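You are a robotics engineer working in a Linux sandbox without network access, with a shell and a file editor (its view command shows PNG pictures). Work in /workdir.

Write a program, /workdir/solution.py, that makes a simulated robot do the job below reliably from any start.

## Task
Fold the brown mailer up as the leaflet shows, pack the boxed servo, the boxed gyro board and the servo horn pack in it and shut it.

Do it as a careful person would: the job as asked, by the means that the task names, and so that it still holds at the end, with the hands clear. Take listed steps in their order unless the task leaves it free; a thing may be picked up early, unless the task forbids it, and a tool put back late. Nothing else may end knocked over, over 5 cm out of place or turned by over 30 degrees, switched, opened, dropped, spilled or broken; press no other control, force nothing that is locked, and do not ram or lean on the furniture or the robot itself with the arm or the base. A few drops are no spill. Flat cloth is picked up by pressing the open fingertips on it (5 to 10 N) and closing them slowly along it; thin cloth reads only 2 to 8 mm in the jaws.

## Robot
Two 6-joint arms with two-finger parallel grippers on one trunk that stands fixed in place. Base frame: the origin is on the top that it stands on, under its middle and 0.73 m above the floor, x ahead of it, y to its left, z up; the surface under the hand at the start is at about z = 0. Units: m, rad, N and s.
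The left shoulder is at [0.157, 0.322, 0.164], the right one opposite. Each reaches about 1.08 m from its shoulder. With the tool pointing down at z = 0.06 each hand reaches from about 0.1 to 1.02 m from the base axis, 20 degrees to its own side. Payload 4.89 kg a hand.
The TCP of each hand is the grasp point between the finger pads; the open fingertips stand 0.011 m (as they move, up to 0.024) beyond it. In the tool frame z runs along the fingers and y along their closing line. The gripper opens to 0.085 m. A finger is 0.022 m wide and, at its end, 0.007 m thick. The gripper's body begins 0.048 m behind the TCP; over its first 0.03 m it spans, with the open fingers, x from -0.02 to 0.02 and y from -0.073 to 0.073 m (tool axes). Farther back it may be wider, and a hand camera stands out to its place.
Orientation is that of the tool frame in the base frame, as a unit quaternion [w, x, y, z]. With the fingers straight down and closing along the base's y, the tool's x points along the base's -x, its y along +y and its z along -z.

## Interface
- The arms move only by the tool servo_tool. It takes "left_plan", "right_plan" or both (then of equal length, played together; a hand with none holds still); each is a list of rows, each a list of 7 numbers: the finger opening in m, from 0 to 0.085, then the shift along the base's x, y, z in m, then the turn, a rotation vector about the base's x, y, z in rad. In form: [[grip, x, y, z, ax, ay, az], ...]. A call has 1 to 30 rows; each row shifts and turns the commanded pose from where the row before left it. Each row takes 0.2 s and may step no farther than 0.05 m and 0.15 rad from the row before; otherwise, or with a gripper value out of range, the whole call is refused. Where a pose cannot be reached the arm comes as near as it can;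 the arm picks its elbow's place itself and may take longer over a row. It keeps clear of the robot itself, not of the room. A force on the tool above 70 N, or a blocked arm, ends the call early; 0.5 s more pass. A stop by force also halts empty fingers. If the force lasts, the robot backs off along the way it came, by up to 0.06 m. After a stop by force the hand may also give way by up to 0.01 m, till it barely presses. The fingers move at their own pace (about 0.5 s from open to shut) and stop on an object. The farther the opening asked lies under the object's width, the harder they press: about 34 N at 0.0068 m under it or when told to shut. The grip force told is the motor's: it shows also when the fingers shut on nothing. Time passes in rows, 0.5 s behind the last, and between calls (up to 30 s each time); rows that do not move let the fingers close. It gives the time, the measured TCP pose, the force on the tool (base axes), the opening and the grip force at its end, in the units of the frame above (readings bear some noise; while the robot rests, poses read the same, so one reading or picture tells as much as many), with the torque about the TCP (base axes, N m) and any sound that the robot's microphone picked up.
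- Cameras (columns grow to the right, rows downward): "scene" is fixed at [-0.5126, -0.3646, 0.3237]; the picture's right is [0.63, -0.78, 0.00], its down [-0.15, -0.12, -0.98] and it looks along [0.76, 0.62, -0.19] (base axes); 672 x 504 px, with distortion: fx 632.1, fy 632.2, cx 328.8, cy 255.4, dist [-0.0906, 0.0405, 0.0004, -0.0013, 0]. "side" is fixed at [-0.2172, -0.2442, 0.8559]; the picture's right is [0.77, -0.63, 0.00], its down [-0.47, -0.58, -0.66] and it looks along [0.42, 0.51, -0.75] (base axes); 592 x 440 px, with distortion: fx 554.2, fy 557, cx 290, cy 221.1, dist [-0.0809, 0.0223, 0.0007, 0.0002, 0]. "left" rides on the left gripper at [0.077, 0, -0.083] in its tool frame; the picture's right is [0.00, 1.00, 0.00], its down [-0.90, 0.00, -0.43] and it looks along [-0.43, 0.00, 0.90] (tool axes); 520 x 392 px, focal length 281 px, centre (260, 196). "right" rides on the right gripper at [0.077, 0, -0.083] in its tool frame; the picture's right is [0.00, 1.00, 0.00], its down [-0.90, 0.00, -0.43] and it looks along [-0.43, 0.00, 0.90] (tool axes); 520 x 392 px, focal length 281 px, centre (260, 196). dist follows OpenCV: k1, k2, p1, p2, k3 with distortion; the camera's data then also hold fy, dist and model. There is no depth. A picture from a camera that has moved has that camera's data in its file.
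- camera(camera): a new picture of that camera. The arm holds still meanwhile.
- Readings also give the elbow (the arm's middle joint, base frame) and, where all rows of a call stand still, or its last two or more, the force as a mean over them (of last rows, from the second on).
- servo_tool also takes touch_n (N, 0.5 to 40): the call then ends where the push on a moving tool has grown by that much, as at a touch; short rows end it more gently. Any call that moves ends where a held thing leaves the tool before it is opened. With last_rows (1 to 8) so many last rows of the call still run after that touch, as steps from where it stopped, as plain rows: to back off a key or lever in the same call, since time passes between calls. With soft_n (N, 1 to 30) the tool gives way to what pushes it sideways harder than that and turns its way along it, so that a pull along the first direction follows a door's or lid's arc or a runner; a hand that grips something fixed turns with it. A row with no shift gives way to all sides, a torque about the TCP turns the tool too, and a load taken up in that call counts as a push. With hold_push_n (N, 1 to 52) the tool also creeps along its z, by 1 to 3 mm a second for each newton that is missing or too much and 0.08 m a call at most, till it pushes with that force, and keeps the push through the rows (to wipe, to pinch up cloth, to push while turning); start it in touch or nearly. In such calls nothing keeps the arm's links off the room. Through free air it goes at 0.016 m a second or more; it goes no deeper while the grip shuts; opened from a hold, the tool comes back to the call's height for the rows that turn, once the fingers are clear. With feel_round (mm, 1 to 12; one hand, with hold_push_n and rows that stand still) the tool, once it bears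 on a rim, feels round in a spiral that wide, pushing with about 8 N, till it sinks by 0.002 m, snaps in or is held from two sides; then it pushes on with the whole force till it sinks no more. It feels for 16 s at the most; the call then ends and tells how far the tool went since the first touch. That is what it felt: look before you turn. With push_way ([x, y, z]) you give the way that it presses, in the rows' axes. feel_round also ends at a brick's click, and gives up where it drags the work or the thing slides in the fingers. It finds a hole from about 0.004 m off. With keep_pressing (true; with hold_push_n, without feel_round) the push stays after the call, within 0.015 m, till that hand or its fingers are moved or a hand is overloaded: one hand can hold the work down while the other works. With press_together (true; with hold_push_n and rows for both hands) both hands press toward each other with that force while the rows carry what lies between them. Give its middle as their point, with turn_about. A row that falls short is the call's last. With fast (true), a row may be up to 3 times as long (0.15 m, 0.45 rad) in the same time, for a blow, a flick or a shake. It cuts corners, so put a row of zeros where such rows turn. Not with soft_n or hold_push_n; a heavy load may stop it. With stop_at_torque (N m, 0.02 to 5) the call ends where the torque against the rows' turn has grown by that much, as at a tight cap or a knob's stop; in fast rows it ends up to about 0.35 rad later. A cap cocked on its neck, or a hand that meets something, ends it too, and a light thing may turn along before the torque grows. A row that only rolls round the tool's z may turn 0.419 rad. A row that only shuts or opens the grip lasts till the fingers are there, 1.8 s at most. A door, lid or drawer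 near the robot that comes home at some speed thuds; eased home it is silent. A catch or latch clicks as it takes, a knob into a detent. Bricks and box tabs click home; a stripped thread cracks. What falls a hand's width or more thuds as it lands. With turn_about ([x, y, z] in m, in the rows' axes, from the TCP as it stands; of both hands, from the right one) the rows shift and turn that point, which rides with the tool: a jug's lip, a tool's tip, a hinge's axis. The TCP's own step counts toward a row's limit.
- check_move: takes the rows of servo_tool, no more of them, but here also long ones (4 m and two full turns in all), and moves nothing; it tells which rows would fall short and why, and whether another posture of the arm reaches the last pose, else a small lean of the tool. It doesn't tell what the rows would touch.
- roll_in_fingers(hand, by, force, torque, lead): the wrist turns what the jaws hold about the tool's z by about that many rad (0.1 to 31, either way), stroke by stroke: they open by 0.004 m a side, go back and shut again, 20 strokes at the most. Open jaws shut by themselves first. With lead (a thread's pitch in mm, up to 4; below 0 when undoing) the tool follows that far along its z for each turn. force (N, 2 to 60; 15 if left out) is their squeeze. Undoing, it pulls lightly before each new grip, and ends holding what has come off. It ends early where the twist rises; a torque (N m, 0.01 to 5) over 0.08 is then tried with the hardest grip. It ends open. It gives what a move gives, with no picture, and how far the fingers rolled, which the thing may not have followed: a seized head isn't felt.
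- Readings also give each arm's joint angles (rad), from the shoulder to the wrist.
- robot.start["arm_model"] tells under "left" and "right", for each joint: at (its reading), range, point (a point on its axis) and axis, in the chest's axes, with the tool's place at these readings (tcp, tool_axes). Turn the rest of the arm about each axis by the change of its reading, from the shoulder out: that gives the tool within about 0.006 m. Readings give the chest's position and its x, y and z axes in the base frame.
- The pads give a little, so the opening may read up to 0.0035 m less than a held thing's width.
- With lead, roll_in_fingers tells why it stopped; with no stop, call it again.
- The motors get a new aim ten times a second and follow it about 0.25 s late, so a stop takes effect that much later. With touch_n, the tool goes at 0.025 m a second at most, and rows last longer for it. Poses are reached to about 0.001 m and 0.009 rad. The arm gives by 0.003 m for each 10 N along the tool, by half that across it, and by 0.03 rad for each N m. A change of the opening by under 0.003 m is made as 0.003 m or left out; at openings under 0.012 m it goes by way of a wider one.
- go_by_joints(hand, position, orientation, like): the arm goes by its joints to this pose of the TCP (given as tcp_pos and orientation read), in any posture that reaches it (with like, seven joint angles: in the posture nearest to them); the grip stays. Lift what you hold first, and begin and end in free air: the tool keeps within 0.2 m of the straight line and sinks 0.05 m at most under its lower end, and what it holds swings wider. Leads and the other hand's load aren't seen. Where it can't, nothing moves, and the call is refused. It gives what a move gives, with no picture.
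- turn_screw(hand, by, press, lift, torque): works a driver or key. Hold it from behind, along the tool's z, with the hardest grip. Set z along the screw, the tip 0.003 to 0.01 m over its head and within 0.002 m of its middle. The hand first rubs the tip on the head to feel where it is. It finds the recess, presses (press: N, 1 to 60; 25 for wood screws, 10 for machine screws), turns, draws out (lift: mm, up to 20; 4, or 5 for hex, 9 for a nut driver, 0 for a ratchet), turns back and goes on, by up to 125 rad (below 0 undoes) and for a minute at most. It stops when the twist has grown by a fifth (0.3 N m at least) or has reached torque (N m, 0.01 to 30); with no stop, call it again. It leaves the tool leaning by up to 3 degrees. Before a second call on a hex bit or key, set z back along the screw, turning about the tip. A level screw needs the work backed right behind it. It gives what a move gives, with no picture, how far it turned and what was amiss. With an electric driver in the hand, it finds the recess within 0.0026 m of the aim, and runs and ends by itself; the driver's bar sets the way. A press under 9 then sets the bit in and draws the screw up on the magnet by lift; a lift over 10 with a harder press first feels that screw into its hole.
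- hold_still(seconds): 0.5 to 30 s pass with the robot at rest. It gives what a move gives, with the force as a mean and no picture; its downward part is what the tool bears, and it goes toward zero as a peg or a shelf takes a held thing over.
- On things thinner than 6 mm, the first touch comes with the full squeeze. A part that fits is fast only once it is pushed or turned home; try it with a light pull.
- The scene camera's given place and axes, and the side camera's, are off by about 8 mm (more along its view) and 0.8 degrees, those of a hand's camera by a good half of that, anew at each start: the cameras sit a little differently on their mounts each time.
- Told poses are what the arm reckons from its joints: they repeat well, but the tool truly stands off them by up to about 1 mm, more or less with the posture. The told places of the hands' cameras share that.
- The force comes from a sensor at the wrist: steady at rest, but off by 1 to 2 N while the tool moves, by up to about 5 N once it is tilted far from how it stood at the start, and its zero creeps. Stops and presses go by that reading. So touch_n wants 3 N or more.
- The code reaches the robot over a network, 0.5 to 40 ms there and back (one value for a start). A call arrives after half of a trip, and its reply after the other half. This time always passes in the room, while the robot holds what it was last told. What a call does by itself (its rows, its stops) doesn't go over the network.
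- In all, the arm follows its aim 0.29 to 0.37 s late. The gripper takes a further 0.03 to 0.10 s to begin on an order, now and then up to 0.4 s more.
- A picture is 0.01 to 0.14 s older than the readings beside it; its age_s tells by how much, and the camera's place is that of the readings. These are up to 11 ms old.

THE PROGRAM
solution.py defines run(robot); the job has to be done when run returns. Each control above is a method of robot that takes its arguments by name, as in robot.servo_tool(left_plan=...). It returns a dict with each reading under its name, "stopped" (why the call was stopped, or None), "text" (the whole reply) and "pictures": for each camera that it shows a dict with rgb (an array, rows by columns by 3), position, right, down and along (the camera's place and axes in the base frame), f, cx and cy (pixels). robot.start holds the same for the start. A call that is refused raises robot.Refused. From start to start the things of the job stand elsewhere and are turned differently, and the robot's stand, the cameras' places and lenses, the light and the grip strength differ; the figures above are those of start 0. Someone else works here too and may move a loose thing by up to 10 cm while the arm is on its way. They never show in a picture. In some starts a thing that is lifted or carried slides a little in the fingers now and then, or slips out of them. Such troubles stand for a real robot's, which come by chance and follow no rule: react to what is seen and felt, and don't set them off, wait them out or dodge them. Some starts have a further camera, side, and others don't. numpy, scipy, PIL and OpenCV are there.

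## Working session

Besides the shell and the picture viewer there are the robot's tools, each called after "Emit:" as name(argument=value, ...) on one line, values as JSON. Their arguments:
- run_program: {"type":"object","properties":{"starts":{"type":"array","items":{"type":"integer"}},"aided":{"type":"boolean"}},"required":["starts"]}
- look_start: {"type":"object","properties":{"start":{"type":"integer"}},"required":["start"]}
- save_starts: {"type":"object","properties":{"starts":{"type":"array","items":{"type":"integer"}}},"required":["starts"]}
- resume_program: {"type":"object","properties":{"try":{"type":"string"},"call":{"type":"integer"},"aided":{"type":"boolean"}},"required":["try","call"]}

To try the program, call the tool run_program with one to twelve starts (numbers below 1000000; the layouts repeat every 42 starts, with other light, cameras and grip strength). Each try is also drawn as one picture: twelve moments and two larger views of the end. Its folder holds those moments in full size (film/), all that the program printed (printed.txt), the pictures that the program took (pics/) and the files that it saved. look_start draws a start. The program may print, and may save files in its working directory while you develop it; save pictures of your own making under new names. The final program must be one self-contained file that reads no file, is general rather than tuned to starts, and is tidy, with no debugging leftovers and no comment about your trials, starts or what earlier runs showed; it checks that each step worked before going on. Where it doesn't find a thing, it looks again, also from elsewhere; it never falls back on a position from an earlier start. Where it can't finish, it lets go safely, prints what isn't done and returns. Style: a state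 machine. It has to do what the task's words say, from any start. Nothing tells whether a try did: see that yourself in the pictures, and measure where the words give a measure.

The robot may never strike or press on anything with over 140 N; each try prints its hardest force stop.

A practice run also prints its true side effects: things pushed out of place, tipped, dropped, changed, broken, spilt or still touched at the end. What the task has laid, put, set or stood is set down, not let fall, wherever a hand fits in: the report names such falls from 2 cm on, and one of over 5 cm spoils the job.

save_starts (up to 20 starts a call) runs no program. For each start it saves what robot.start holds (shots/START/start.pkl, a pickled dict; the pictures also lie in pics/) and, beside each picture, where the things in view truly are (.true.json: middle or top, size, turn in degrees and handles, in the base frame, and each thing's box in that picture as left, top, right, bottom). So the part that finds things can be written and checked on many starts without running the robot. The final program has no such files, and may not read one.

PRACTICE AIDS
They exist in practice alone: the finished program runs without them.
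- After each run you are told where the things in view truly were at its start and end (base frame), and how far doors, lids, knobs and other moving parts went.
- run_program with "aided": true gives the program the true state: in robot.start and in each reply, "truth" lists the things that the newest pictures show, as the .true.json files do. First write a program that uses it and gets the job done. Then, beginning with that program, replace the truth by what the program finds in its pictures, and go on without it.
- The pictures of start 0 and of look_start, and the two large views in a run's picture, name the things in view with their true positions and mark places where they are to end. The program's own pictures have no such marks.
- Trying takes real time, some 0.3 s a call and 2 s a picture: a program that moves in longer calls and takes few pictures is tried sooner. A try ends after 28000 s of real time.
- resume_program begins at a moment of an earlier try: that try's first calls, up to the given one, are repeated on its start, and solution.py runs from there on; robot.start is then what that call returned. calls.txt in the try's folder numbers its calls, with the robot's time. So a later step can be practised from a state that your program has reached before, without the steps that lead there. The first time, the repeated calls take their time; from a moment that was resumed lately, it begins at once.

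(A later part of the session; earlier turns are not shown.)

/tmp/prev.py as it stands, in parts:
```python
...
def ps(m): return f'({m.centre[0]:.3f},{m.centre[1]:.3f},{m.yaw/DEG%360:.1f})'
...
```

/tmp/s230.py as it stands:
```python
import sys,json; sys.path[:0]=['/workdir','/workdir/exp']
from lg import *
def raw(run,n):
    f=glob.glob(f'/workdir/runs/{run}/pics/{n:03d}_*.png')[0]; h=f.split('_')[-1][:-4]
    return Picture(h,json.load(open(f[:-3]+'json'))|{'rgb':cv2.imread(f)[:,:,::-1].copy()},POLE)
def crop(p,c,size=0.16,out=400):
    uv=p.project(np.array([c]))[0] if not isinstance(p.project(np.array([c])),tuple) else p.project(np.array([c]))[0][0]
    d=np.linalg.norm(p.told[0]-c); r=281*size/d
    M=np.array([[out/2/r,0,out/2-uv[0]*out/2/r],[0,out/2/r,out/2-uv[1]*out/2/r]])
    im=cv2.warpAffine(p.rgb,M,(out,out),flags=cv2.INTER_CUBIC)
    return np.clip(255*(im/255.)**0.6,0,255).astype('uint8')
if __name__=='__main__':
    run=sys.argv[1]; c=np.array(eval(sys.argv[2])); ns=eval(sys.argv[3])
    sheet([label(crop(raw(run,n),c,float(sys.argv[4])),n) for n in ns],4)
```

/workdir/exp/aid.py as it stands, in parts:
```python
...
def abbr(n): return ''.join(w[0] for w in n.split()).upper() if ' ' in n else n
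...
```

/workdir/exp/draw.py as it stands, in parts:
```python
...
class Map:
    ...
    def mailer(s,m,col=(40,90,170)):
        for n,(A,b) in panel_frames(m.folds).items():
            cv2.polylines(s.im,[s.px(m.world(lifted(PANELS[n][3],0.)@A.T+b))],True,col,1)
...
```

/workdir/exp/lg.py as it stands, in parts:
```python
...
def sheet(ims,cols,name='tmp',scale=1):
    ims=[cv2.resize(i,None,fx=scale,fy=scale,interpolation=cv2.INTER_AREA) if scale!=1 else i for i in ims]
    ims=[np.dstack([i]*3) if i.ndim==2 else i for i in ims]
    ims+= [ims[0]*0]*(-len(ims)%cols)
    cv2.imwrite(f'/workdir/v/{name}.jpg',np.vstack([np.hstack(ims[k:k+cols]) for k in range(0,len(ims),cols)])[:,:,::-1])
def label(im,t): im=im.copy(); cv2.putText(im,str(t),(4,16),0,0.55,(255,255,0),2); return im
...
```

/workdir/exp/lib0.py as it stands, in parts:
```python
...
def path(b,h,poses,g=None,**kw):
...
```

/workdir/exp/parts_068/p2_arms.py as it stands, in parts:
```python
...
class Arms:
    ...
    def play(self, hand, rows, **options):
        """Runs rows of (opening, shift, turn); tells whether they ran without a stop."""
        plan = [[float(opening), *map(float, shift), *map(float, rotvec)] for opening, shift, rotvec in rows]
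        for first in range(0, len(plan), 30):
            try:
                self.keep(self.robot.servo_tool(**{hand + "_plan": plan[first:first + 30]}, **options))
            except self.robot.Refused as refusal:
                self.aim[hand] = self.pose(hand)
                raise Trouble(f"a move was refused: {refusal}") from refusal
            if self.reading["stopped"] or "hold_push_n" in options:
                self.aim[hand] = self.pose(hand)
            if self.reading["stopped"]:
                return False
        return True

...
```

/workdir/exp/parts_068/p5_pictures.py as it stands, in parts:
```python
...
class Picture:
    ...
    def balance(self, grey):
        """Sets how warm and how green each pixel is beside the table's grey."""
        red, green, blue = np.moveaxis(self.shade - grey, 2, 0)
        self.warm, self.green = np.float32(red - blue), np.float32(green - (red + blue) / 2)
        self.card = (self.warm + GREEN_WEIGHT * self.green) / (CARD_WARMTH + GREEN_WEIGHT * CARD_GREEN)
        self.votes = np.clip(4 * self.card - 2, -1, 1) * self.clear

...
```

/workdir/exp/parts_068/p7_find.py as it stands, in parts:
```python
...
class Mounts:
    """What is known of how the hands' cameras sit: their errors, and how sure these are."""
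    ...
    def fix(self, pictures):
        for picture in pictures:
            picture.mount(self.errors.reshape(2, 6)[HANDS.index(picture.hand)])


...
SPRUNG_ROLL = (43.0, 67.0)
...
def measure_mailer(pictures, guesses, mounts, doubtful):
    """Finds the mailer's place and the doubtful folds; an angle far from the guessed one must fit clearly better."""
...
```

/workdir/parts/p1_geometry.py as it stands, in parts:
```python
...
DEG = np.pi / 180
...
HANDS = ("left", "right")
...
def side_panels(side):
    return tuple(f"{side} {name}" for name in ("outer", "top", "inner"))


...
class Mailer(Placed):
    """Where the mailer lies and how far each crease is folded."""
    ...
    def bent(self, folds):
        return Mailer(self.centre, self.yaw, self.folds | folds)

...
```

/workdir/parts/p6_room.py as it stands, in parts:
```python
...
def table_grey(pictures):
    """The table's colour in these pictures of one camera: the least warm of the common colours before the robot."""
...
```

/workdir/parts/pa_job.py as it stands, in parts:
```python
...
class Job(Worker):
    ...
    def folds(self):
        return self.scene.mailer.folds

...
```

View /workdir/v/tmp.jpg

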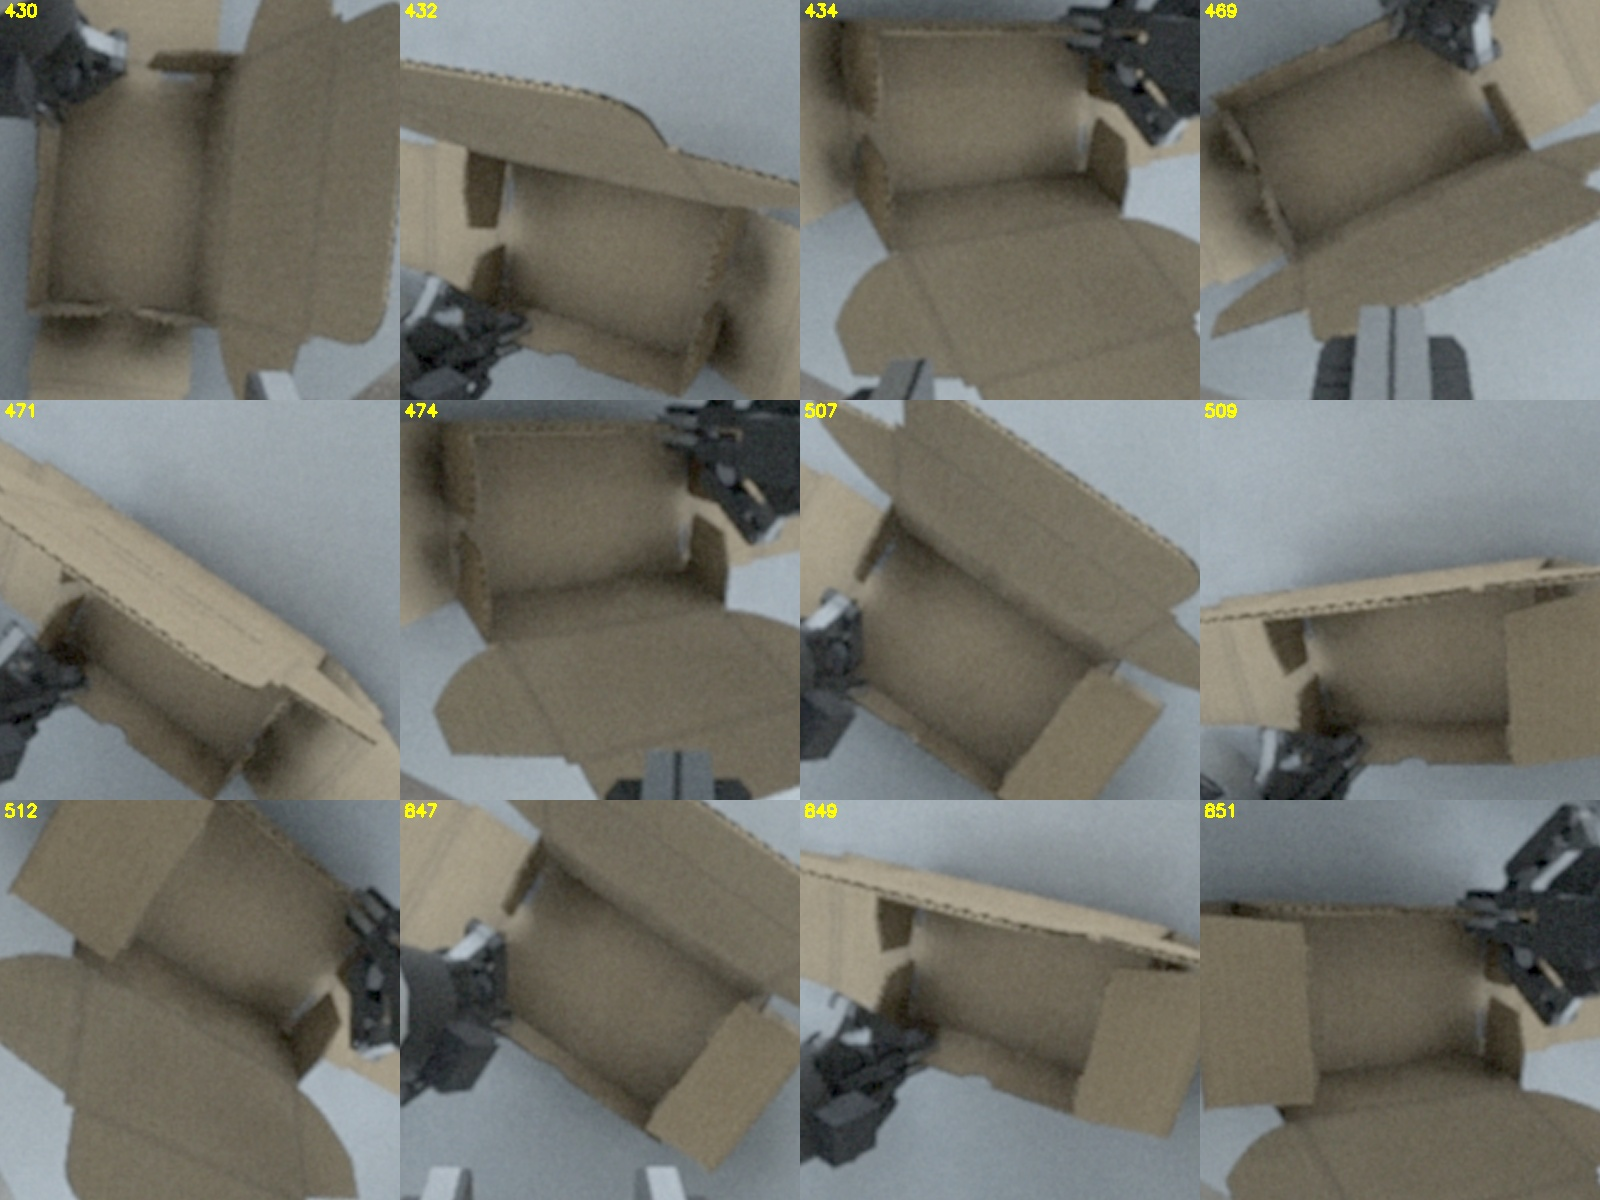

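```bash
cd /workdir && cat parts/p8_eyes.py; sed -n 330,420p parts/p3_strokes.py; sed -n 1,330p runs/073_start230/calls.txt | tail -5; awk '$1>=370 && $1<=520' runs/073_start230/calls.txt | tr '\n' ';' | sed 's/ s / /g; s/servo_tool/s/g'
```

```text
# ---------------------------------------------------------------- looking

SURVEY = {"right": [(0.24, -0.62), (0.22, -0.2), (0.48, -0.05)], "left": [(0.24, 0.5), (0.48, 0.33), (0.22, 0.12)]}
SURVEY_HEIGHT, CLEAR_HEIGHT = 0.58, 0.35
FROM_ABOVE = [(0, 0), (9, 0), (9, 90), (9, 180), (9, 270)]
FROM_AROUND = [(25, bearing) for bearing in range(0, 360, 45)]
PATCH = lifted(list(itertools.product(np.linspace(-1, 1, 7), repeat=2)), 0.0)
BEHIND_SHOULDERS = {hand: foot_of(hand) + [-0.18, 0, 0.14] + PATCH * [0.05, 0.2, 0] for hand in HANDS}
# Until the table has been seen, the arms keep clear of these places.
UNSEEN = np.array([(x, y, 0.28) for x in np.arange(-0.3, 0.7, 0.04) for y in np.arange(-0.9, 0.9, 0.04) if not -0.2 < x < 0.42]
                  + [(-0.125, y, 0.16) for y in np.arange(-0.7, 0.7, 0.02)])
PART_MISFIT, STANCE_DOUBT = 0.006, 0.0005
GOOD_FIT, FAIR_FIT = 0.72, 0.5


def from_aside(mailer, *bearings):
    return [(35, mailer.yaw / DEG + bearing + extra) for bearing in bearings for extra in (-20, 0, 20)]


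class Eyes:
    """Takes pictures with the hands' cameras and chooses where from."""

    def __init__(self, arms):
        self.arms = arms
        self.mounts = Mounts()
        self.greys = {}

    def take(self, hand):
        data = self.arms.robot.camera(camera=hand)["pictures"][hand]
        picture = Picture(hand, data, np.vstack([self.arms.body(name).whole for name in HANDS] + [POLE]))
        self.mounts.fix([picture])
        if hand in self.greys:
            picture.balance(self.greys[hand])
        return picture

    def best_view(self, neighbours, points, distance, slants, cloud):
        """(share of the points in sight, hand, pose) of the best view by one of the hands, each beside its neighbour."""
        target = (points.min(0) + points.max(0)) / 2
        best = (-np.inf, 0.0, None, None)
        for hand, neighbour in neighbours.items():
            opening = self.arms.opening(hand)
            space = Surroundings(hand, opening, neighbour, cloud, 0.03)
            for pose in view_poses(target, distance, slants):
                joints = solve_joints(hand, pose)
                if joints is None:
                    continue
                shapes = np.vstack([Body(hand, joints, opening).whole, neighbour.whole, POLE])
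                share = in_view(camera_pose(pose), points, shapes).mean()
                score = share - 0.1 * np.linalg.norm((joints - self.arms.joints(hand)) * JOINT_WEIGHT)
                if score > best[0] and space.room(joints) > 0.005:
                    best = score, share, hand, pose
        return best[1:]

    def settle_colours(self, pictures):
        self.greys = {hand: table_grey([picture for picture in pictures if picture.hand == hand]) for hand in HANDS}
        for picture in pictures:
            picture.balance(self.greys[picture.hand])

    def measure(self, pictures, belief, doubtful=()):
        """The mailer as the pictures show it, or None; a good fit also tells how the cameras sit."""
        finding = measure_mailer(pictures, [belief], self.mounts, doubtful)
        if finding.agreement < GOOD_FIT:
            self.mounts.fix(pictures)
            guesses = [belief, search_mailer(pictures, belief, 0.12, range(-30, 31, 5))]
            finding = measure_mailer(pictures, guesses, self.mounts, [*doubtful, *loose_folds(belief.folds)])
        if finding.agreement > GOOD_FIT:
            self.mounts = finding.mounts
        self.mounts.fix(pictures)
        return finding.mailer if finding.agreement > FAIR_FIT else None

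    def find_blank(self, pictures):
        """The flat mailer in pictures of the whole table, or None."""
        spots = np.vstack([picture.ground(picture.pixels[::4, ::4])[(picture.card[::4, ::4] > 0.8) & (picture.clear[::4, ::4] > 0)]
                           for picture in pictures])
        spots = thinned(spots[(np.abs(spots[:, 0] - 0.25) < 0.3) & (np.abs(spots[:, 1]) < 0.9)], 0.01)
        for _ in range(3):
            if len(spots) < 100:
                break
            crowds = cKDTree(spots).query_ball_point(spots, 0.16, return_length=True)
            blank = self.measure(pictures, search_mailer(pictures, Mailer(spots[crowds.argmax()], 0), 0.14, range(0, 360, 6)))
            if blank:
                return blank
            spots = spots[np.linalg.norm(spots - spots[crowds.argmax()], axis=1) > 0.2]
        return None


def best_part(pictures, name, scene, near=None):
    """The best sighting of a part on the table in the pictures, or None; one never seen before is taken to lie flat."""
    def doubt(part):
        return 0.01 * np.linalg.norm(part.centre - near.centre) + STANCE_DOUBT * (part.stance != near.stance) if near else 0

    found = [(misfit + doubt(part), part) for picture in pictures for misfit, part in find_parts(picture, name, STANCES if near else [LYING])
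             if misfit < PART_MISFIT and scene.inset(part.centre) > -0.01]
    if not found:
        return None
    part = min(found, key=lambda sighting: sighting[0])[1]
    return Part(name, part.centre, near.yaw + wrap(2 * (part.yaw - near.yaw)) / 2, part.stance) if near else part
            return tip_pose(on_panel(bent, "flap", (x, FLAP_Y + 12, CARD / 2)) * MM, axes, opening), opening, bent

        pose = key_at(first, PINCH_OPEN)[0]
        stroke.come(pose, PINCH_OPEN, -75 * pose[1][:, 2])
        for share in steps(0, 1, 0.06):
            stroke.add("fold", *key_at(between(first, FLAP_BENT, share)))
        for share in (0.33, 0.67, 1):
            stroke.add("back", *key_at(between(FLAP_BENT, FLAP_REST, share)))
        free = key_at(FLAP_REST, PINCH_OPEN)
        stroke.leave(free, (0, 0, 0), -65 * free[0][1][:, 2])
        strokes.append(stroke)
    return strokes


# The lid's angle from upright, the flap's fold, how far from its crease a finger bears on it, and the hand's forward lean.
TUCK = [(0, 35, 44, -25), (0, 55, 42, -25), (0, 72, 39, -25), (2, 88, 36, -22), (8, 100, 34, -13), (18, 110, 33, -5),
        (30, 116, 32, 3), (42, 118, 32, 13), (53, 118, 32, 22), (62, 115, 32, 28), (67, 110, 32, 30)]
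TUCK_GAP = 0.036


def lid_strokes(folds):
    """One finger bends the flap under and puts it in behind the front wall, while the other brings the lid down and home."""
    strokes = []
    start = min(folds["lid"] + folds["back"] - 90, 55)
    for camera, x in ((0, 0), (180, 0), (0, 25), (180, -25)):
        stroke = Stroke(folds, ("lid", "flap", "front"))

        def key_at(lid, flap, panel, y, lean, opening, aside):
            bent, tilt = lid_shape(folds, lid, flap), turn([lean * DEG, 0, 0])
            return tip_pose(on_panel(bent, panel, (x, y, 0)) * MM + aside * tilt[:, 1], tilt @ tool(camera), opening), opening, bent

        for lid, flap, radius, lean in TUCK:
            ahead = start * max(0, 1 - lid / 62)
            edge = FINGER_THICK * np.clip((90 + lean - lid - flap) / 9, 0, 1)
            stroke.add("fold", *key_at(lid + ahead, flap, "flap", FLAP_Y + radius, lean + ahead, TUCK_GAP, TUCK_GAP / 2 + edge))
        for lid, lean, opening in ((69, 16, 0.04), (72, 0, 0.044), (80, 0, 0.044), (88, 0, 0.044)):
            stroke.add("shut", *key_at(lid, 180 - lid, "lid", FLAP_Y - 30, lean, opening, -opening / 2))
        place, axes = stroke.parts["fold"][0][0]
        stroke.come((place + [0, 0.008, 0.008], axes), TUCK_GAP, (0, 15, 40))
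        stroke.leave(stroke.parts["shut"][-1], 70 * UP)
        strokes.append(stroke)
    return strokes


def grip_stroke(pose, span, setting=None):
    """Takes a part between the fingers, in the part's own frame; unless another stroke is given, it also sets it down."""
    stroke = Stroke({}, (), span=span)
    stroke.notes["setting"] = setting or stroke
    stroke.come(pose, span + 0.024, 85 * UP, 30 * UP)
    return stroke


def grasp_stroke(name, camera, lean, toward):
    span = PARTS[name][0][1 - round(camera / 90) % 2] * MM
    high = GRIP_HEIGHT * MM + FINGER_WIDTH / 2 * np.sin(lean * DEG)
    return grip_stroke(tip_pose(high * UP, tool(camera, lean, toward), span), span)


def laying_grasp(name, stance, camera, lean, tipping):
    """Takes a part that stands on a narrow face, and sets it down tipped so far that it comes to lie flat."""
    span, thick, height = np.take(PARTS[name][0], stance) * MM
    axes, over = tool(camera, lean, camera), np.sign(tipping) * heading(camera * DEG)
    place, _ = tip_pose((height - 0.014) * UP + 0.01 * axes[:, 2], axes, span)
    tip = turn(tipping * DEG * heading((camera + 90) * DEG))
    laid = Placed((0, 0), 90 * DEG * (stance == ON_END)).place((tip @ (place - over * thick / 2) - over * height / 2, tip @ axes))
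    return grip_stroke((place, axes), span, grip_stroke(laid, span))


def packing_grasps(name):
    return [grasp_stroke(name, camera, PACKING_LEAN, camera) for camera in (0, 180)]


@lru_cache(maxsize=None)
def any_grasps(name, stance):
    if stance != LYING:
        return [laying_grasp(name, stance, camera, *angles) for angles in LAYING_ANGLES for camera in (90, 270)]
    return [grasp_stroke(name, camera + askew, lean, camera + askew + back) for askew in (0, 14, -14) for lean in (0, 12, 22, 33, 45)
            for camera in (0, 180, 90, 270) for back in ((0, 180) if lean else (0,))]


def packing_strokes(folds, name, x, end):
    """Sets a part down in the mailer at x, with its length along Y, and pushes it along to end."""
    grasp = packing_grasps(name)[0]
    span = grasp.notes["span"]
    place, axes = Placed((x * MM, -0.003), 270 * DEG).place(grasp.parts["come"][-1][0])
    stroke = Stroke(folds, (), span=span)
    stroke.come((place + CARD * MM * UP, axes), span, (0, -5, 100), (0, 0, 30), (0, 0, 12))
    stroke.leave((stroke.parts["come"][-1][0], span + 0.008, folds), (0, 0, 25), (0, -5, 85))
    if end != x:
        behind = np.sign(x - end) * (span / 2 + FINGER_THICK) / MM
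        for spot, high in ((x + 1.3 * behind, 45), (x + 1.3 * behind, 10), (end + behind, 10), (x + behind, 10), (x + behind, 95)):
326 1140.1 s servo_tool
327 1144.5 s servo_tool
328 1144.6 s camera
329 1169.8 s servo_tool
330 1176.7 s servo_tool
370 1308.2 s;371 1313.8 s;372 1315.4 s;373 1317.3 s;374 1321.2 s;375 1327.6 s;376 1333.8 s;377 1340.3 hold_still;378 1342.7 s;379 1344.2 s;380 1351.1 s;381 1353.5 s;382 1353.5 camera;383 1357.0 s;384 1357.0 camera;385 1363.8 s;386 1363.8 camera;387 1369.8 s;388 1371.4 s;389 1375.0 s;390 1377.5 hold_still;391 1379.2 s;392 1380.4 s;393 1383.7 s;394 1383.7 camera;395 1389.0 s;396 1389.0 camera;397 1396.3 s;398 1398.7 s;399 1398.7 camera;400 1405.5 s;401 1407.1 s;402 1409.9 s;403 1416.5 hold_still;404 1418.1 s;405 1419.3 s;406 1422.6 s;407 1422.6 camera;408 1428.0 s;409 1428.0 camera;410 1435.2 s;411 1437.2 s;412 1437.2 camera;413 1443.9 s;414 1445.5 s;415 1448.3 s;416 1458.8 hold_still;417 1460.5 s;418 1461.7 s;419 1464.9 s;420 1464.9 camera;421 1470.2 s;422 1470.2 camera;423 1477.4 s;424 1479.8 s;425 1479.8 camera;426 1486.7 s;427 1488.3 s;428 1495.0 s;429 1495.8 s;430 1499.6 s;431 1501.0 s;432 1502.4 s;433 1503.3 s;434 1504.7 s;435 1506.1 s;436 1507.5 s;437 1508.9 s;438 1510.3 s;439 1512.2 s;440 1513.6 s;441 1515.2 s;442 1516.6 s;443 1518.0 s;444 1519.5 s;445 1520.9 s;446 1522.8 s;447 1524.2 s;448 1525.6 s;449 1527.0 s;450 1528.4 s;451 1529.8 s;452 1531.3 s;453 1533.1 s;454 1534.5 s;455 1541.4 s;456 1543.5 s;457 1543.5 camera;458 1546.6 s;459 1546.7 camera;460 1553.8 s;461 1555.4 s;462 1555.5 camera;463 1562.5 s;464 1564.1 s;465 1567.0 s;466 1569.5 hold_still;467 1571.1 s;468 1572.3 s;469 1575.5 s;470 1575.6 camera;471 1581.0 s;472 1581.0 camera;473 1588.2 s;474 1590.6 s;475 1590.6 camera;476 1597.2 s;477 1598.8 s;478 1601.7 s;479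 1608.2 hold_still;480 1609.8 s;481 1611.0 s;482 1614.3 s;483 1614.3 camera;484 1618.3 s;485 1618.3 camera;486 1623.4 s;487 1623.4 camera;488 1629.9 s;489 1631.6 s;490 1634.4 s;491 1644.9 hold_still;492 1646.5 s;493 1647.7 s;494 1651.0 s;495 1651.0 camera;496 1655.0 s;497 1655.0 camera;498 1660.3 s;499 1660.3 camera;500 1667.1 s;501 1669.0 s;502 1672.0 s;503 1676.6 s;504 1677.4 s;505 1678.9 s;506 1680.3 s;507 1681.1 s;508 1682.5 s;509 1683.9 s;510 1685.3 s;511 1686.8 s;512 1688.2 s;513 1690.4 s;514 1691.8 s;515 1693.5 s;516 1694.9 s;517 1696.3 s;518 1697.7 s;519 1699.1 s;520 1701.1 s;
```

```bash
cd /workdir && sed -n 1,200p parts/p7_find.py
```

```text
# ---------------------------------------------------------------- finding the mailer

def rim_of(outline, step):
    """Points along a flat outline, and the outline's direction at each."""
    corners = np.array(outline, float)
    points, ways = [], []
    for a, b in zip(corners, np.roll(corners, -1, 0)):
        count = max(1, round(np.linalg.norm(b - a) / step))
        points.append(a + (np.arange(count)[:, None] + 0.5) / count * (b - a))
        ways.append(np.tile(unit(b - a), (count, 1)))
    return np.vstack(points), np.vstack(ways)


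def crease_numbers():
    """For each rim point, the number of the panel on whose crease it lies; 0 on a cut edge."""
    numbers = np.zeros(len(RIM_DOTS), int)
    for number, (name, (parent, crease, way, outline)) in list(enumerate(PANELS.items()))[1:]:
        across = np.array([way[1], way[0]])
        ends = [np.dot(corner, across) for corner in outline if np.dot(np.subtract(corner, crease), way) == 0]
        numbers[np.isin(RIM_OWNERS, [number, NAMES.index(parent)]) & (np.abs((RIM_DOTS - crease) @ way) < 0.1)
                & (RIM_DOTS @ across > min(ends)) & (RIM_DOTS @ across < max(ends))] = number
    return numbers


def panel_map():
    """Which panel lies at each square millimetre of the flat blank."""
    chart = np.full((2 * MAP_MIDDLE, 2 * MAP_MIDDLE), 255, np.uint8)
    for number, panel in enumerate(PANELS.values()):
        cv2.fillPoly(chart, [np.int32(np.round(panel[3])) + MAP_MIDDLE], number)
    return chart


def lineage(name):
    return [name] + lineage(PANELS[name][0]) if name else []


NAMES = list(PANELS)
MAP_MIDDLE = 300
RIMS = [rim_of(panel[3], 5.0) for panel in PANELS.values()]
RIM_DOTS, RIM_WAYS = (np.vstack(column) for column in zip(*RIMS))
RIM_OWNERS = np.repeat(np.arange(len(RIMS)), [len(points) for points, _ in RIMS])
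RIM_CREASES = crease_numbers()
PANEL_MAP = panel_map()
CARRIED_BY = np.array([[name in lineage(panel) for name in NAMES] for panel in NAMES])
CREASE_DOTS = lifted([panel[1] for panel in PANELS.values()], CARD / 2)
CREASE_AXES = lifted([(way[1], -way[0]) for _, _, way, _ in PANELS.values()], 0.0)
Edges = namedtuple("Edges", "numbers depths pixels normals")


class Model:
    """The mailer's panels and their rims, in the base frame."""

    def __init__(self, mailer):
        self.mailer = mailer
        axes, shifts = zip(*panel_frames(mailer.folds).values())
        self.axes, self.origins = mailer.axes @ np.array(axes), mailer.world(shifts)
        self.ways = np.einsum("nij,nj->ni", self.axes[RIM_OWNERS, :, :2], RIM_WAYS)

    def place(self, panels, flat_points):
        return self.origins[panels] + np.einsum("...ij,...j->...i", self.axes[panels], flat_points) * MM

    def rim(self, depths, numbers=slice(None)):
        """Rim points at some depth (mm) from the outer face."""
        return self.place(RIM_OWNERS[numbers], lifted(RIM_DOTS[numbers], depths))

    def slopes(self, points, numbers):
        """How rim points move with the mailer's x, y and yaw, and with each fold by the degree."""
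        panels = np.arange(len(NAMES))
        hinges = np.einsum("nij,nj->ni", self.axes, CREASE_AXES) * DEG
        folding = np.cross(hinges, points[:, None] - self.place(panels, CREASE_DOTS)) * CARRIED_BY[RIM_OWNERS[numbers], :, None]
        sliding = np.broadcast_to(np.eye(3)[:2], (len(points), 2, 3))
        return np.concatenate([sliding, np.cross(UP, points - self.mailer.centre)[:, None], folding], axis=1)

    def exposed(self, eye, points):
        """Which points no panel hides from the eye."""
        near = (points - self.origins[:, None]) @ self.axes / MM
        rays = (eye - points) / np.linalg.norm(eye - points, axis=1, keepdims=True) @ self.axes
        way = (CARD / 2 - near[..., 2]) / np.where(np.abs(rays[..., 2]) < 1e-6, 1e-6, rays[..., 2])
        cells = np.clip(np.round(near[..., :2] + way[..., None] * rays[..., :2]) + MAP_MIDDLE, 0, 2 * MAP_MIDDLE - 1).astype(int)
        return ~np.any((way > 3) & (PANEL_MAP[cells[..., 1], cells[..., 0]] == np.arange(len(NAMES))[:, None]), axis=0)

    def silhouette(self, picture):
        mask = np.zeros(picture.clear.shape, np.uint8)
        for number, panel in enumerate(PANELS.values()):
            pixels = picture.project(self.place(number, np.vstack([lifted(panel[3], depth) for depth in (0.0, CARD)])))
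            if pixels.min() > -998:
                cv2.fillConvexPoly(mask, cv2.convexHull(np.int32(pixels * 16)), 1, shift=4)
        return mask

    def edges(self, picture):
        """The rim points that a picture shows against the background, and those that it shows against card."""
        outer, middle, inner = (picture.project(self.rim(depth)) for depth in (0.0, CARD / 2, CARD))
        along = picture.project(self.rim(CARD / 2) + self.ways * MM) - middle
        length = np.linalg.norm(along, axis=1)
        normals = along[:, ::-1] * [1, -1] / np.maximum(length, 1e-6)[:, None]
        rays = self.rim(CARD / 2) - picture.eye
        facing = np.abs((rays * self.axes[RIM_OWNERS, :, 2]).sum(1)) > 0.14 * np.linalg.norm(rays, axis=1)
        usable = facing & (length > 0.4 * np.median(length)) & picture.shows(middle + 6 * normals) & picture.shows(middle - 6 * normals)
        covered, found = self.silhouette(picture), []
        for outward in (normals, -normals):
            deep = ((inner - outer) * outward).sum(1) > 0
            pixels = np.where(deep[:, None], inner, outer)
            probes = pixels[:, None] + outward[:, None] * np.array([2, 4, 7])[:, None]
            free = usable & np.all(sample(covered, probes, cv2.INTER_NEAREST) == 0, axis=1)
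            found.append((np.flatnonzero(free), CARD * deep[free], pixels[free], outward[free]))
        outline = Edges(*(np.concatenate(column) for column in zip(*found)))
        bent = np.abs([self.mailer.folds[name] for name in NAMES])[RIM_CREASES] > 25
        usable &= ((RIM_CREASES == 0) | (bent & (RIM_CREASES == RIM_OWNERS))) & self.exposed(picture.eye, self.rim(CARD / 2))
        usable[outline.numbers] = False
        return outline, Edges(np.flatnonzero(usable), np.full(usable.sum(), CARD / 2), middle[usable], normals[usable])


def profiles(image, edges, reach):
    """The image across each edge in steps of half a pixel, evened out along the edge."""
    across = edges.pixels[:, None] + edges.normals[:, None] * np.arange(-reach, reach + 0.1, 0.5)[:, None]
    along = edges.normals[:, None, ::-1] * [1, -1]
    return sum(sample(image, across + way * along) for way in (-1.5, 0, 1.5)) / 3


def outline_strength(picture, edges, reach):
    """How clearly the card's colour ends at each step across the edges; about 1 at a clear one."""
    card = profiles(picture.card, edges, reach + 2)
    return (card[:, :-8] + card[:, 2:-6] - card[:, 6:-2] - card[:, 8:]) / 1.2 * (card[:, :-8] > 0.4)


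def inner_strength(picture, edges, reach):
    """How clearly a step in the shade or a dark line runs at each step across the edges; about 1 at a clear one."""
    grey = profiles(picture.grey, edges, reach + 2.5)
    step, line = grey[:, 2:-8] - grey[:, 8:-2], np.maximum(grey[:, :-10] + grey[:, 10:] - 2 * grey[:, 5:-5], 0)
    return np.hypot(step, 0.7 * line) / 0.2


def match(strength, edges, reach):
    """The edges that were found within reach, at the pixels where they are."""
    offsets = np.arange(-reach - 1, reach + 1.1, 0.5)
    best = (strength * (1 - 0.3 * (offsets / reach) ** 2))[:, 2:-2].argmax(1) + 2
    window = best[:, None] + np.arange(-2, 3)
    near = np.take_along_axis(strength, window, 1)
    weights = np.maximum(near - 0.5 * near[:, 2:3], 1e-5)
    shifts = (weights * offsets[window]).sum(1) / weights.sum(1)
    found = edges._replace(pixels=edges.pixels + edges.normals * shifts[:, None])
    return Edges(*(column[near[:, 2] > 0.45] for column in found))


# How to find each kind of edge, and how much one point of it counts.
EDGE_KINDS = ((outline_strength, 0.08), (inner_strength, 0.02))
PLACE_SPREAD = (0.01, 0.01, 0.06)
Finding = namedtuple("Finding", "mailer agreement count mounts")


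class Mounts:
    """What is known of how the hands' cameras sit: their errors, and how sure these are."""

    def __init__(self, errors=None, sureness=None):
        self.errors = np.zeros(12) if errors is None else errors
        self.sureness = np.diag(np.tile(MOUNT_SPREAD, 2) ** -2.0) if sureness is None else sureness

    def fix(self, pictures):
        for picture in pictures:
            picture.mount(self.errors.reshape(2, 6)[HANDS.index(picture.hand)])


def edge_misses(picture, model, edges):
    """By how many pixels the model misses found edges, and how that changes with the model and the cameras' errors."""
    points = model.rim(edges.depths, edges.numbers)
    seen, pixels = (points - picture.eye) @ picture.axes, picture.project(points)
    pull = np.column_stack([edges.normals, -(edges.normals * seen[:, :2]).sum(1) / seen[:, 2]]) * picture.focal / seen[:, 2:]
    cameras = np.zeros((len(points), 2, 6))
    cameras[:, HANDS.index(picture.hand)] = np.hstack([-pull, np.cross(pull, seen)])
    slopes = np.einsum("npi,ni->np", model.slopes(points, edges.numbers), pull @ picture.axes.T)
    return ((pixels - edges.pixels) * edges.normals).sum(1), np.hstack([slopes, cameras.reshape(-1, 12)])


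def fold_spread(folds, name):
    """By how many degrees a fold may be off: what lies on the table or is rolled shut hardly moves."""
    if any(is_rolled(folds, side) and name in boxed_in(side) for side in SIDES):
        return 1.5
    if abs(folds[name]) > 5:
        return 4.0
    if all(folds[member] < 10 for member in lineage(name)):
        return 0.3
    return 4.0 if name == "flap" else 1.0


def fit_mailer(pictures, mailer, mounts, reaches=(14, 8, 4, 2.5)):
    """Moves the mailer, its folds and the cameras onto the edges in the pictures."""
    own = 3 + len(NAMES)
    spreads = np.array([*PLACE_SPREAD, *(fold_spread(mailer.folds, name) for name in NAMES)])
    firmness = block_diag(np.diag(spreads ** -2.0), mounts.sureness)
    start = np.array([*mailer.centre[:2], mailer.yaw, *(mailer.folds[name] for name in NAMES), *mounts.errors])

    def model_at(values):
        Mounts(values[own:]).fix(pictures)
        return Model(Mailer(values[:2], values[2], dict(zip(NAMES, values[3:own]))))

    values, model = start, model_at(start)
    for reach in reaches:
        sought, matches = 0, []
```

```bash
cd /workdir && sed -n 200,245p parts/p7_find.py; grep -n "def loose_folds" -A14 parts/p1_geometry.py; grep -n "def is_rolled" -B2 -A8 parts/p1_geometry.py; sed -n 420,470p parts/p3_strokes.py; cat > /tmp/m230.py <<'EOF'
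import sys,json; sys.path[:0]=['/workdir','/workdir/exp','/tmp']
from s230 import *
run='073_start230'
fs=sorted((int(x.split('/')[-1].split('_')[0]),x.split('_')[-1][:-5]) for x in glob.glob(f'runs/{run}/pics/*t.json'))
greys={h:table_grey([raw(run,n) for n,hh in fs if hh==h and 0<n<51]) for h in HANDS}
def pic(n):
    p=raw(run,n); p.balance(greys[p.hand]); return p
M=Mounts()
f0={'front':90,'back':86,'left back ear':92,'right back ear':92,'left front ear':92,'right front ear':92,'right outer':40}
m=Mailer((0.279,-0.04),-45*DEG,f0)
for ns in [(430,432,434),(442,444,447),(456,458,461),(469,471,474),(507,509,512),(520,523,526),(534,536,538),(546,548,550),(583,585,588),(811,813,816),(847,849,851)]:
    P=[pic(n) for n in ns]; M.fix(P)
    if ns[0]==507: m=m.bent(dict(zip(side_panels('right'),(50,*SPRUNG_ROLL))))
    f=measure_mailer(P,[m],M,['back','right outer','right wing','lid']); 
    if f.agreement>0.6: M=f.mounts; m=f.mailer
    print(ns[0],ps(f.mailer),round(f.agreement,2),' '.join(f'{abbr(k)}={v:.1f}' for k,v in sorted(f.mailer.folds.items()) if abs(v)>2),flush=True)
EOF
OMP_NUM_THREADS=1 timeout 100 python3 /tmp/m230.py
```

```text
        sought, matches = 0, []
        for picture in pictures:
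            for kind, edges in enumerate(model.edges(picture)[:1 + (reach < 5)]):
                sought += len(edges.numbers) * (kind == 0)
                if len(edges.numbers):
                    matches.append((picture, kind, match(EDGE_KINDS[kind][0](picture, edges, reach + 1), edges, reach)))
        for _ in range(3):
            sureness, pull, agreeing = firmness.copy(), firmness @ (start - values), 0
            for picture, kind, edges in matches:
                misses, slopes = edge_misses(picture, model, edges)
                weighted = slopes.T * EDGE_KINDS[kind][1] / (1 + (misses / (0.3 * reach)) ** 2)
                sureness += weighted @ slopes
                pull -= weighted @ misses
                agreeing += (np.abs(misses) < 0.6 * reach).sum() * (kind == 0)
            values = values + np.linalg.solve(sureness, pull)
            model = model_at(values)
    learned = Mounts(values[own:], np.linalg.inv(np.linalg.inv(sureness)[own:, own:]))
    return Finding(model.mailer, agreeing / max(60, sought), sought, learned)


def support(pictures, mailer):
    """How well a shape of the mailer explains the card's colour and the edges in the pictures, in rim points."""
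    model, total = Model(mailer), 0.0
    for picture in pictures:
        area = (np.linalg.norm(picture.eye - mailer.centre) / picture.focal / MM) ** 2
        total += area * cv2.mean(picture.votes * model.silhouette(picture))[0] * picture.votes.size / 150
        for (strength, _), edges in zip(EDGE_KINDS, model.edges(picture)):
            if len(edges.numbers):
                total += (np.clip(strength(picture, edges, 1).max(1), 0, 1) - 0.55).sum()
    return total


def search_mailer(pictures, mailer, spread, turns):
    """The place within spread, and the turn among these, at which the mailer covers the most card colour."""
    body = mailer.local(mailer.cloud())[::9]
    hull = RIM_DOTS[::5]
    around = lifted(np.vstack([hull + 16 * heading(angle)[:2] for angle in np.arange(6) * np.pi / 3]), 0.0)
    around = around[cKDTree(mailer.local(mailer.cloud())[:, :2]).query(around[:, :2])[0] > 14][::2]
    shifts = lifted(np.dstack(np.meshgrid(*[np.arange(-spread, spread + 0.001, 0.01)] * 2)).reshape(-1, 2), 0.0)
    votes = [cv2.GaussianBlur(picture.votes, (0, 0), 2) for picture in pictures]
    best = (-np.inf, None)
    for angle in turns:
        trial = Mailer(mailer.centre, mailer.yaw + angle * DEG, mailer.folds)
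        scores = sum(sign * sample(vote, picture.project(trial.world(points) + shifts[:, None])).mean(1)
                     for picture, vote in zip(pictures, votes) for points, sign in ((body, 1), (around, -0.5)))
        if scores.max() > best[0]:
192:def loose_folds(folds):
193-    """The folds that may have changed unnoticed."""
194-    fixed = [name for side in SIDES if is_rolled(folds, side) for name in boxed_in(side)]
195-    return ["front"] if is_flat(folds) else [name for name in PANELS if name not in fixed]
196-
197-
198-def panel_frames(folds):
199-    """For fold angles in degrees, the turn and shift that take each panel from flat to its place."""
200-    frames = {}
201-    for name, (parent, crease, way, _) in PANELS.items():
202-        if parent is None:
203-            frames[name] = (np.eye(3), np.zeros(3))
204-            continue
205-        pivot = np.array([*crease, CARD / 2])
206-        fold = turn(np.array([way[1], -way[0], 0.0]) * folds.get(name, 0.0) * DEG)
182-
183-
184:def is_rolled(folds, side):
185-    return min(folds[name] for name in side_panels(side)) > 75
186-
187-
188-def is_flat(folds):
189-    return max(folds.values()) < 5
190-
191-
192-def loose_folds(folds):
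        for spot, high in ((x + 1.3 * behind, 45), (x + 1.3 * behind, 10), (end + behind, 10), (x + behind, 10), (x + behind, 95)):
            stroke.add("push", tip_pose(np.array([spot, -3, high]) * MM, axes))
    return [stroke]


# Places on the flat blank's rim where a fingertip can push, each with the heading into the card.
PUSH_SPOTS = [((s * x, y), 90 + s * (inward - 90)) for s in (-1, 1) for x, y, inward in (
    (30, FRONT_EDGE, 90), (75, FRONT_EDGE, 90), (140, -88, 180), (172, -53, 90), (204, -52, 90), (SIDE_EDGE + 2, -32, 180),
    (SIDE_EDGE + 2, 32, 180), (204, 52, 270), (172, 53, 270), (140, 88, 180), (135, 185, 180), (110, 212, 250),
    (77, 252, 180), (36, FLAP_EDGE, 270))]
# The fingers push with their narrow side, or overhang the card: their flat side would ride up on it.
PUSH_STYLES = [(camera, lean, toward) for lean, toward in ((0, 0), (25, 0), (25, 90), (25, 270)) for camera in (0, 180)] + [(90, 25, 0), (270, 25, 0)]
BLANK_MIDDLE, BLANK_RADIUS = np.array([0.0, 40.0, 0.0]), 125.0


def slid(blank, spot, bearing, length):
    """Where the flat blank gets to when a spot of it is pushed some mm, toward a bearing that turns with it."""
    arm, force = np.array([*spot, 0.0]) - BLANK_MIDDLE, heading(bearing * DEG)
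    spin = np.cross(arm, force)[2] / BLANK_RADIUS ** 2
    way = length / np.linalg.norm(force + spin * np.cross(UP, arm))
    angle = spin * way
    middle = BLANK_MIDDLE + way * np.sinc(angle / 2 / np.pi) * heading(bearing * DEG + angle / 2)
    return Mailer(blank.world(middle - turn(angle * UP) @ BLANK_MIDDLE), blank.yaw + angle, blank.folds)


@lru_cache(maxsize=None)
def pushing(spot, inward, style, veer=0, length=0):
    """Slides the flat blank by its rim with the shut fingertips, which rest on the table."""
    camera, lean, toward = style
    axes, into = tool(inward + camera, lean, inward + toward), heading(inward * DEG)
    sizes = np.array([FINGER_WIDTH / 2, FINGER_THICK])
    tip = np.array([*spot, 0.0]) * MM - into * (sizes @ np.abs(into @ axes[:, :2])) + UP * (sizes @ np.abs(axes[2, :2]))
    pose = tip_pose(tip, axes)
    stroke = Stroke({}, ())
    stroke.come((pose[0] + (9 * UP - 8 * into) * MM, axes), 0.0, 65 * UP)
    if length:
        for way in steps(0, length, 15):
            stroke.add("push", slid(Mailer((0, 0), 0), spot, inward + veer, way).place(pose))
        stroke.leave(stroke.parts["push"][-1], 3 * UP - 3 * into, 70 * UP - 3 * into)
    return stroke


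def pressing(folds, spot, touches, axes, force, opening=0.0):
    """Holds the mailer down with the fingertips."""
    stroke = Stroke(folds, touches, press=force)
    pose = tip_pose(np.multiply(spot, MM), axes, opening)
    stroke.come((pose[0] + 0.012 * UP, axes), opening, -80 * axes[:, 2])
    stroke.add("hold", (pose[0] + 0.002 * UP, axes), opening)
    return stroke


430 (0.240,-0.077,314.9) 0.77 back=79.9 front=90.0 LBE=92.0 LFE=92.0 lid=-13.9 RBE=92.0 RFE=92.0 RO=39.1 RW=14.3
442 (0.239,-0.077,315.2) 0.8 back=80.8 front=90.0 LBE=92.0 LFE=92.0 RBE=92.0 RFE=92.0 RO=38.7 RW=8.5
456 (0.239,-0.077,315.2) 0.75 back=79.5 flap=2.2 front=90.0 LBE=92.0 LFE=92.0 RBE=92.0 RFE=92.0 RO=38.2 RW=5.2
469 (0.239,-0.077,315.2) 0.72 back=78.8 flap=3.7 front=90.0 LBE=92.0 LFE=92.0 RBE=92.0 RFE=92.0 RO=38.1 RW=4.3
507 (0.238,-0.077,315.3) 0.87 back=77.4 front=90.0 LBE=92.0 LFE=92.0 RBE=92.0 RFE=92.0 RI=67.3 RO=50.8 RT=42.3 RW=4.2
520 (0.239,-0.077,315.2) 0.86 back=81.7 front=90.0 LBE=92.0 LFE=92.0 RBE=92.0 RFE=92.0 RI=67.8 RO=51.1 RT=42.9 RW=3.9
534 (0.239,-0.077,315.1) 0.87 back=81.7 front=90.0 LBE=92.0 LFE=92.0 RBE=92.0 RFE=92.0 RI=68.0 RO=50.9 RT=43.3 RW=3.6
546 (0.239,-0.077,315.1) 0.86 back=81.7 front=90.0 LBE=92.0 LFE=92.0 RBE=92.0 RFE=92.0 RI=68.2 RO=50.8 RT=43.6 RW=3.4
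583 (0.239,-0.077,315.2) 0.87 back=77.7 flap=-3.2 front=90.0 LBE=92.0 LFE=92.0 RBE=92.0 RFE=92.0 RI=68.3 RO=51.1 RT=43.0 RW=3.3
811 (0.280,-0.039,315.0) 0.77 back=73.3 flap=54.4 front=90.0 LBE=92.0 LFE=92.0 lid=-4.8 RBE=92.0 RFE=92.0 RI=69.5 RO=49.5 RT=43.3 RW=63.7
847 (0.280,-0.039,315.0) 0.82 back=74.9 flap=-3.0 front=90.0 LBE=92.0 LFE=92.0 lid=4.8 RBE=92.0 RFE=92.0 RI=69.4 RO=50.5 RT=42.5 RW=7.5
```

```bash
cd /workdir; cat > /tmp/m230b.py <<'EOF'
import sys,json; sys.path[:0]=['/workdir','/workdir/exp','/tmp']
from s230 import *
run='073_start230'
fs=sorted((int(x.split('/')[-1].split('_')[0]),x.split('_')[-1][:-5]) for x in glob.glob(f'runs/{run}/pics/*t.json'))
ns=[n for n,h in fs if 240<n<420]
sheet([label(np.clip(255*(raw(run,n).rgb/255.)**0.6,0,255).astype('uint8'),n) for n in ns],6,scale=0.6)
EOF
OMP_NUM_THREADS=1 timeout 100 python3 /tmp/m230b.py; for r in runs/068_* runs/073_*; do echo $r $(grep -c press_back $r/printed.txt) $(grep -E "^(right_back|roll_side)" $r/printed.txt | sed 's/right_back \(.\).*/b/; s/roll_side \(.\).*/R\1/' | tr '\n' ' '); done
```

```text
runs/068_start168 1 b b Rl Rr
runs/068_start177 1 b b Rr Rl
runs/068_start186 1 b Rl Rr Rr
runs/068_start187 1 b b Rr Rl
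runs/068_start190 1 b Rl Rr
runs/068_start192 1 b b b Rr Rl
runs/068_start193 1 b b Rl Rr
runs/068_start195 1 b Rr Rl
runs/068_start196 1 b Rr Rl Rl
runs/068_start200 1 b b b Rr Rl
runs/068_start202 2 b Rr Rl
runs/068_start204 1 b Rl Rr
runs/073_start211 1 b b Rl Rr
runs/073_start213 1 b b b Rr Rl
runs/073_start214 1 b Rr Rl
runs/073_start217 1 b b Rl Rr
runs/073_start221 1 b Rl Rr
runs/073_start230 1 b b b Rr b b b Rr b b b Rr b b b Rr b b b Rr
runs/073_start234 1 b Rr Rl
runs/073_start236 1 b b Rl Rr
runs/073_start239 1 b b b Rl Rr
runs/073_start242 1
runs/073_start245 1 b Rl Rr
runs/073_start250 1 b b b Rr Rl
```

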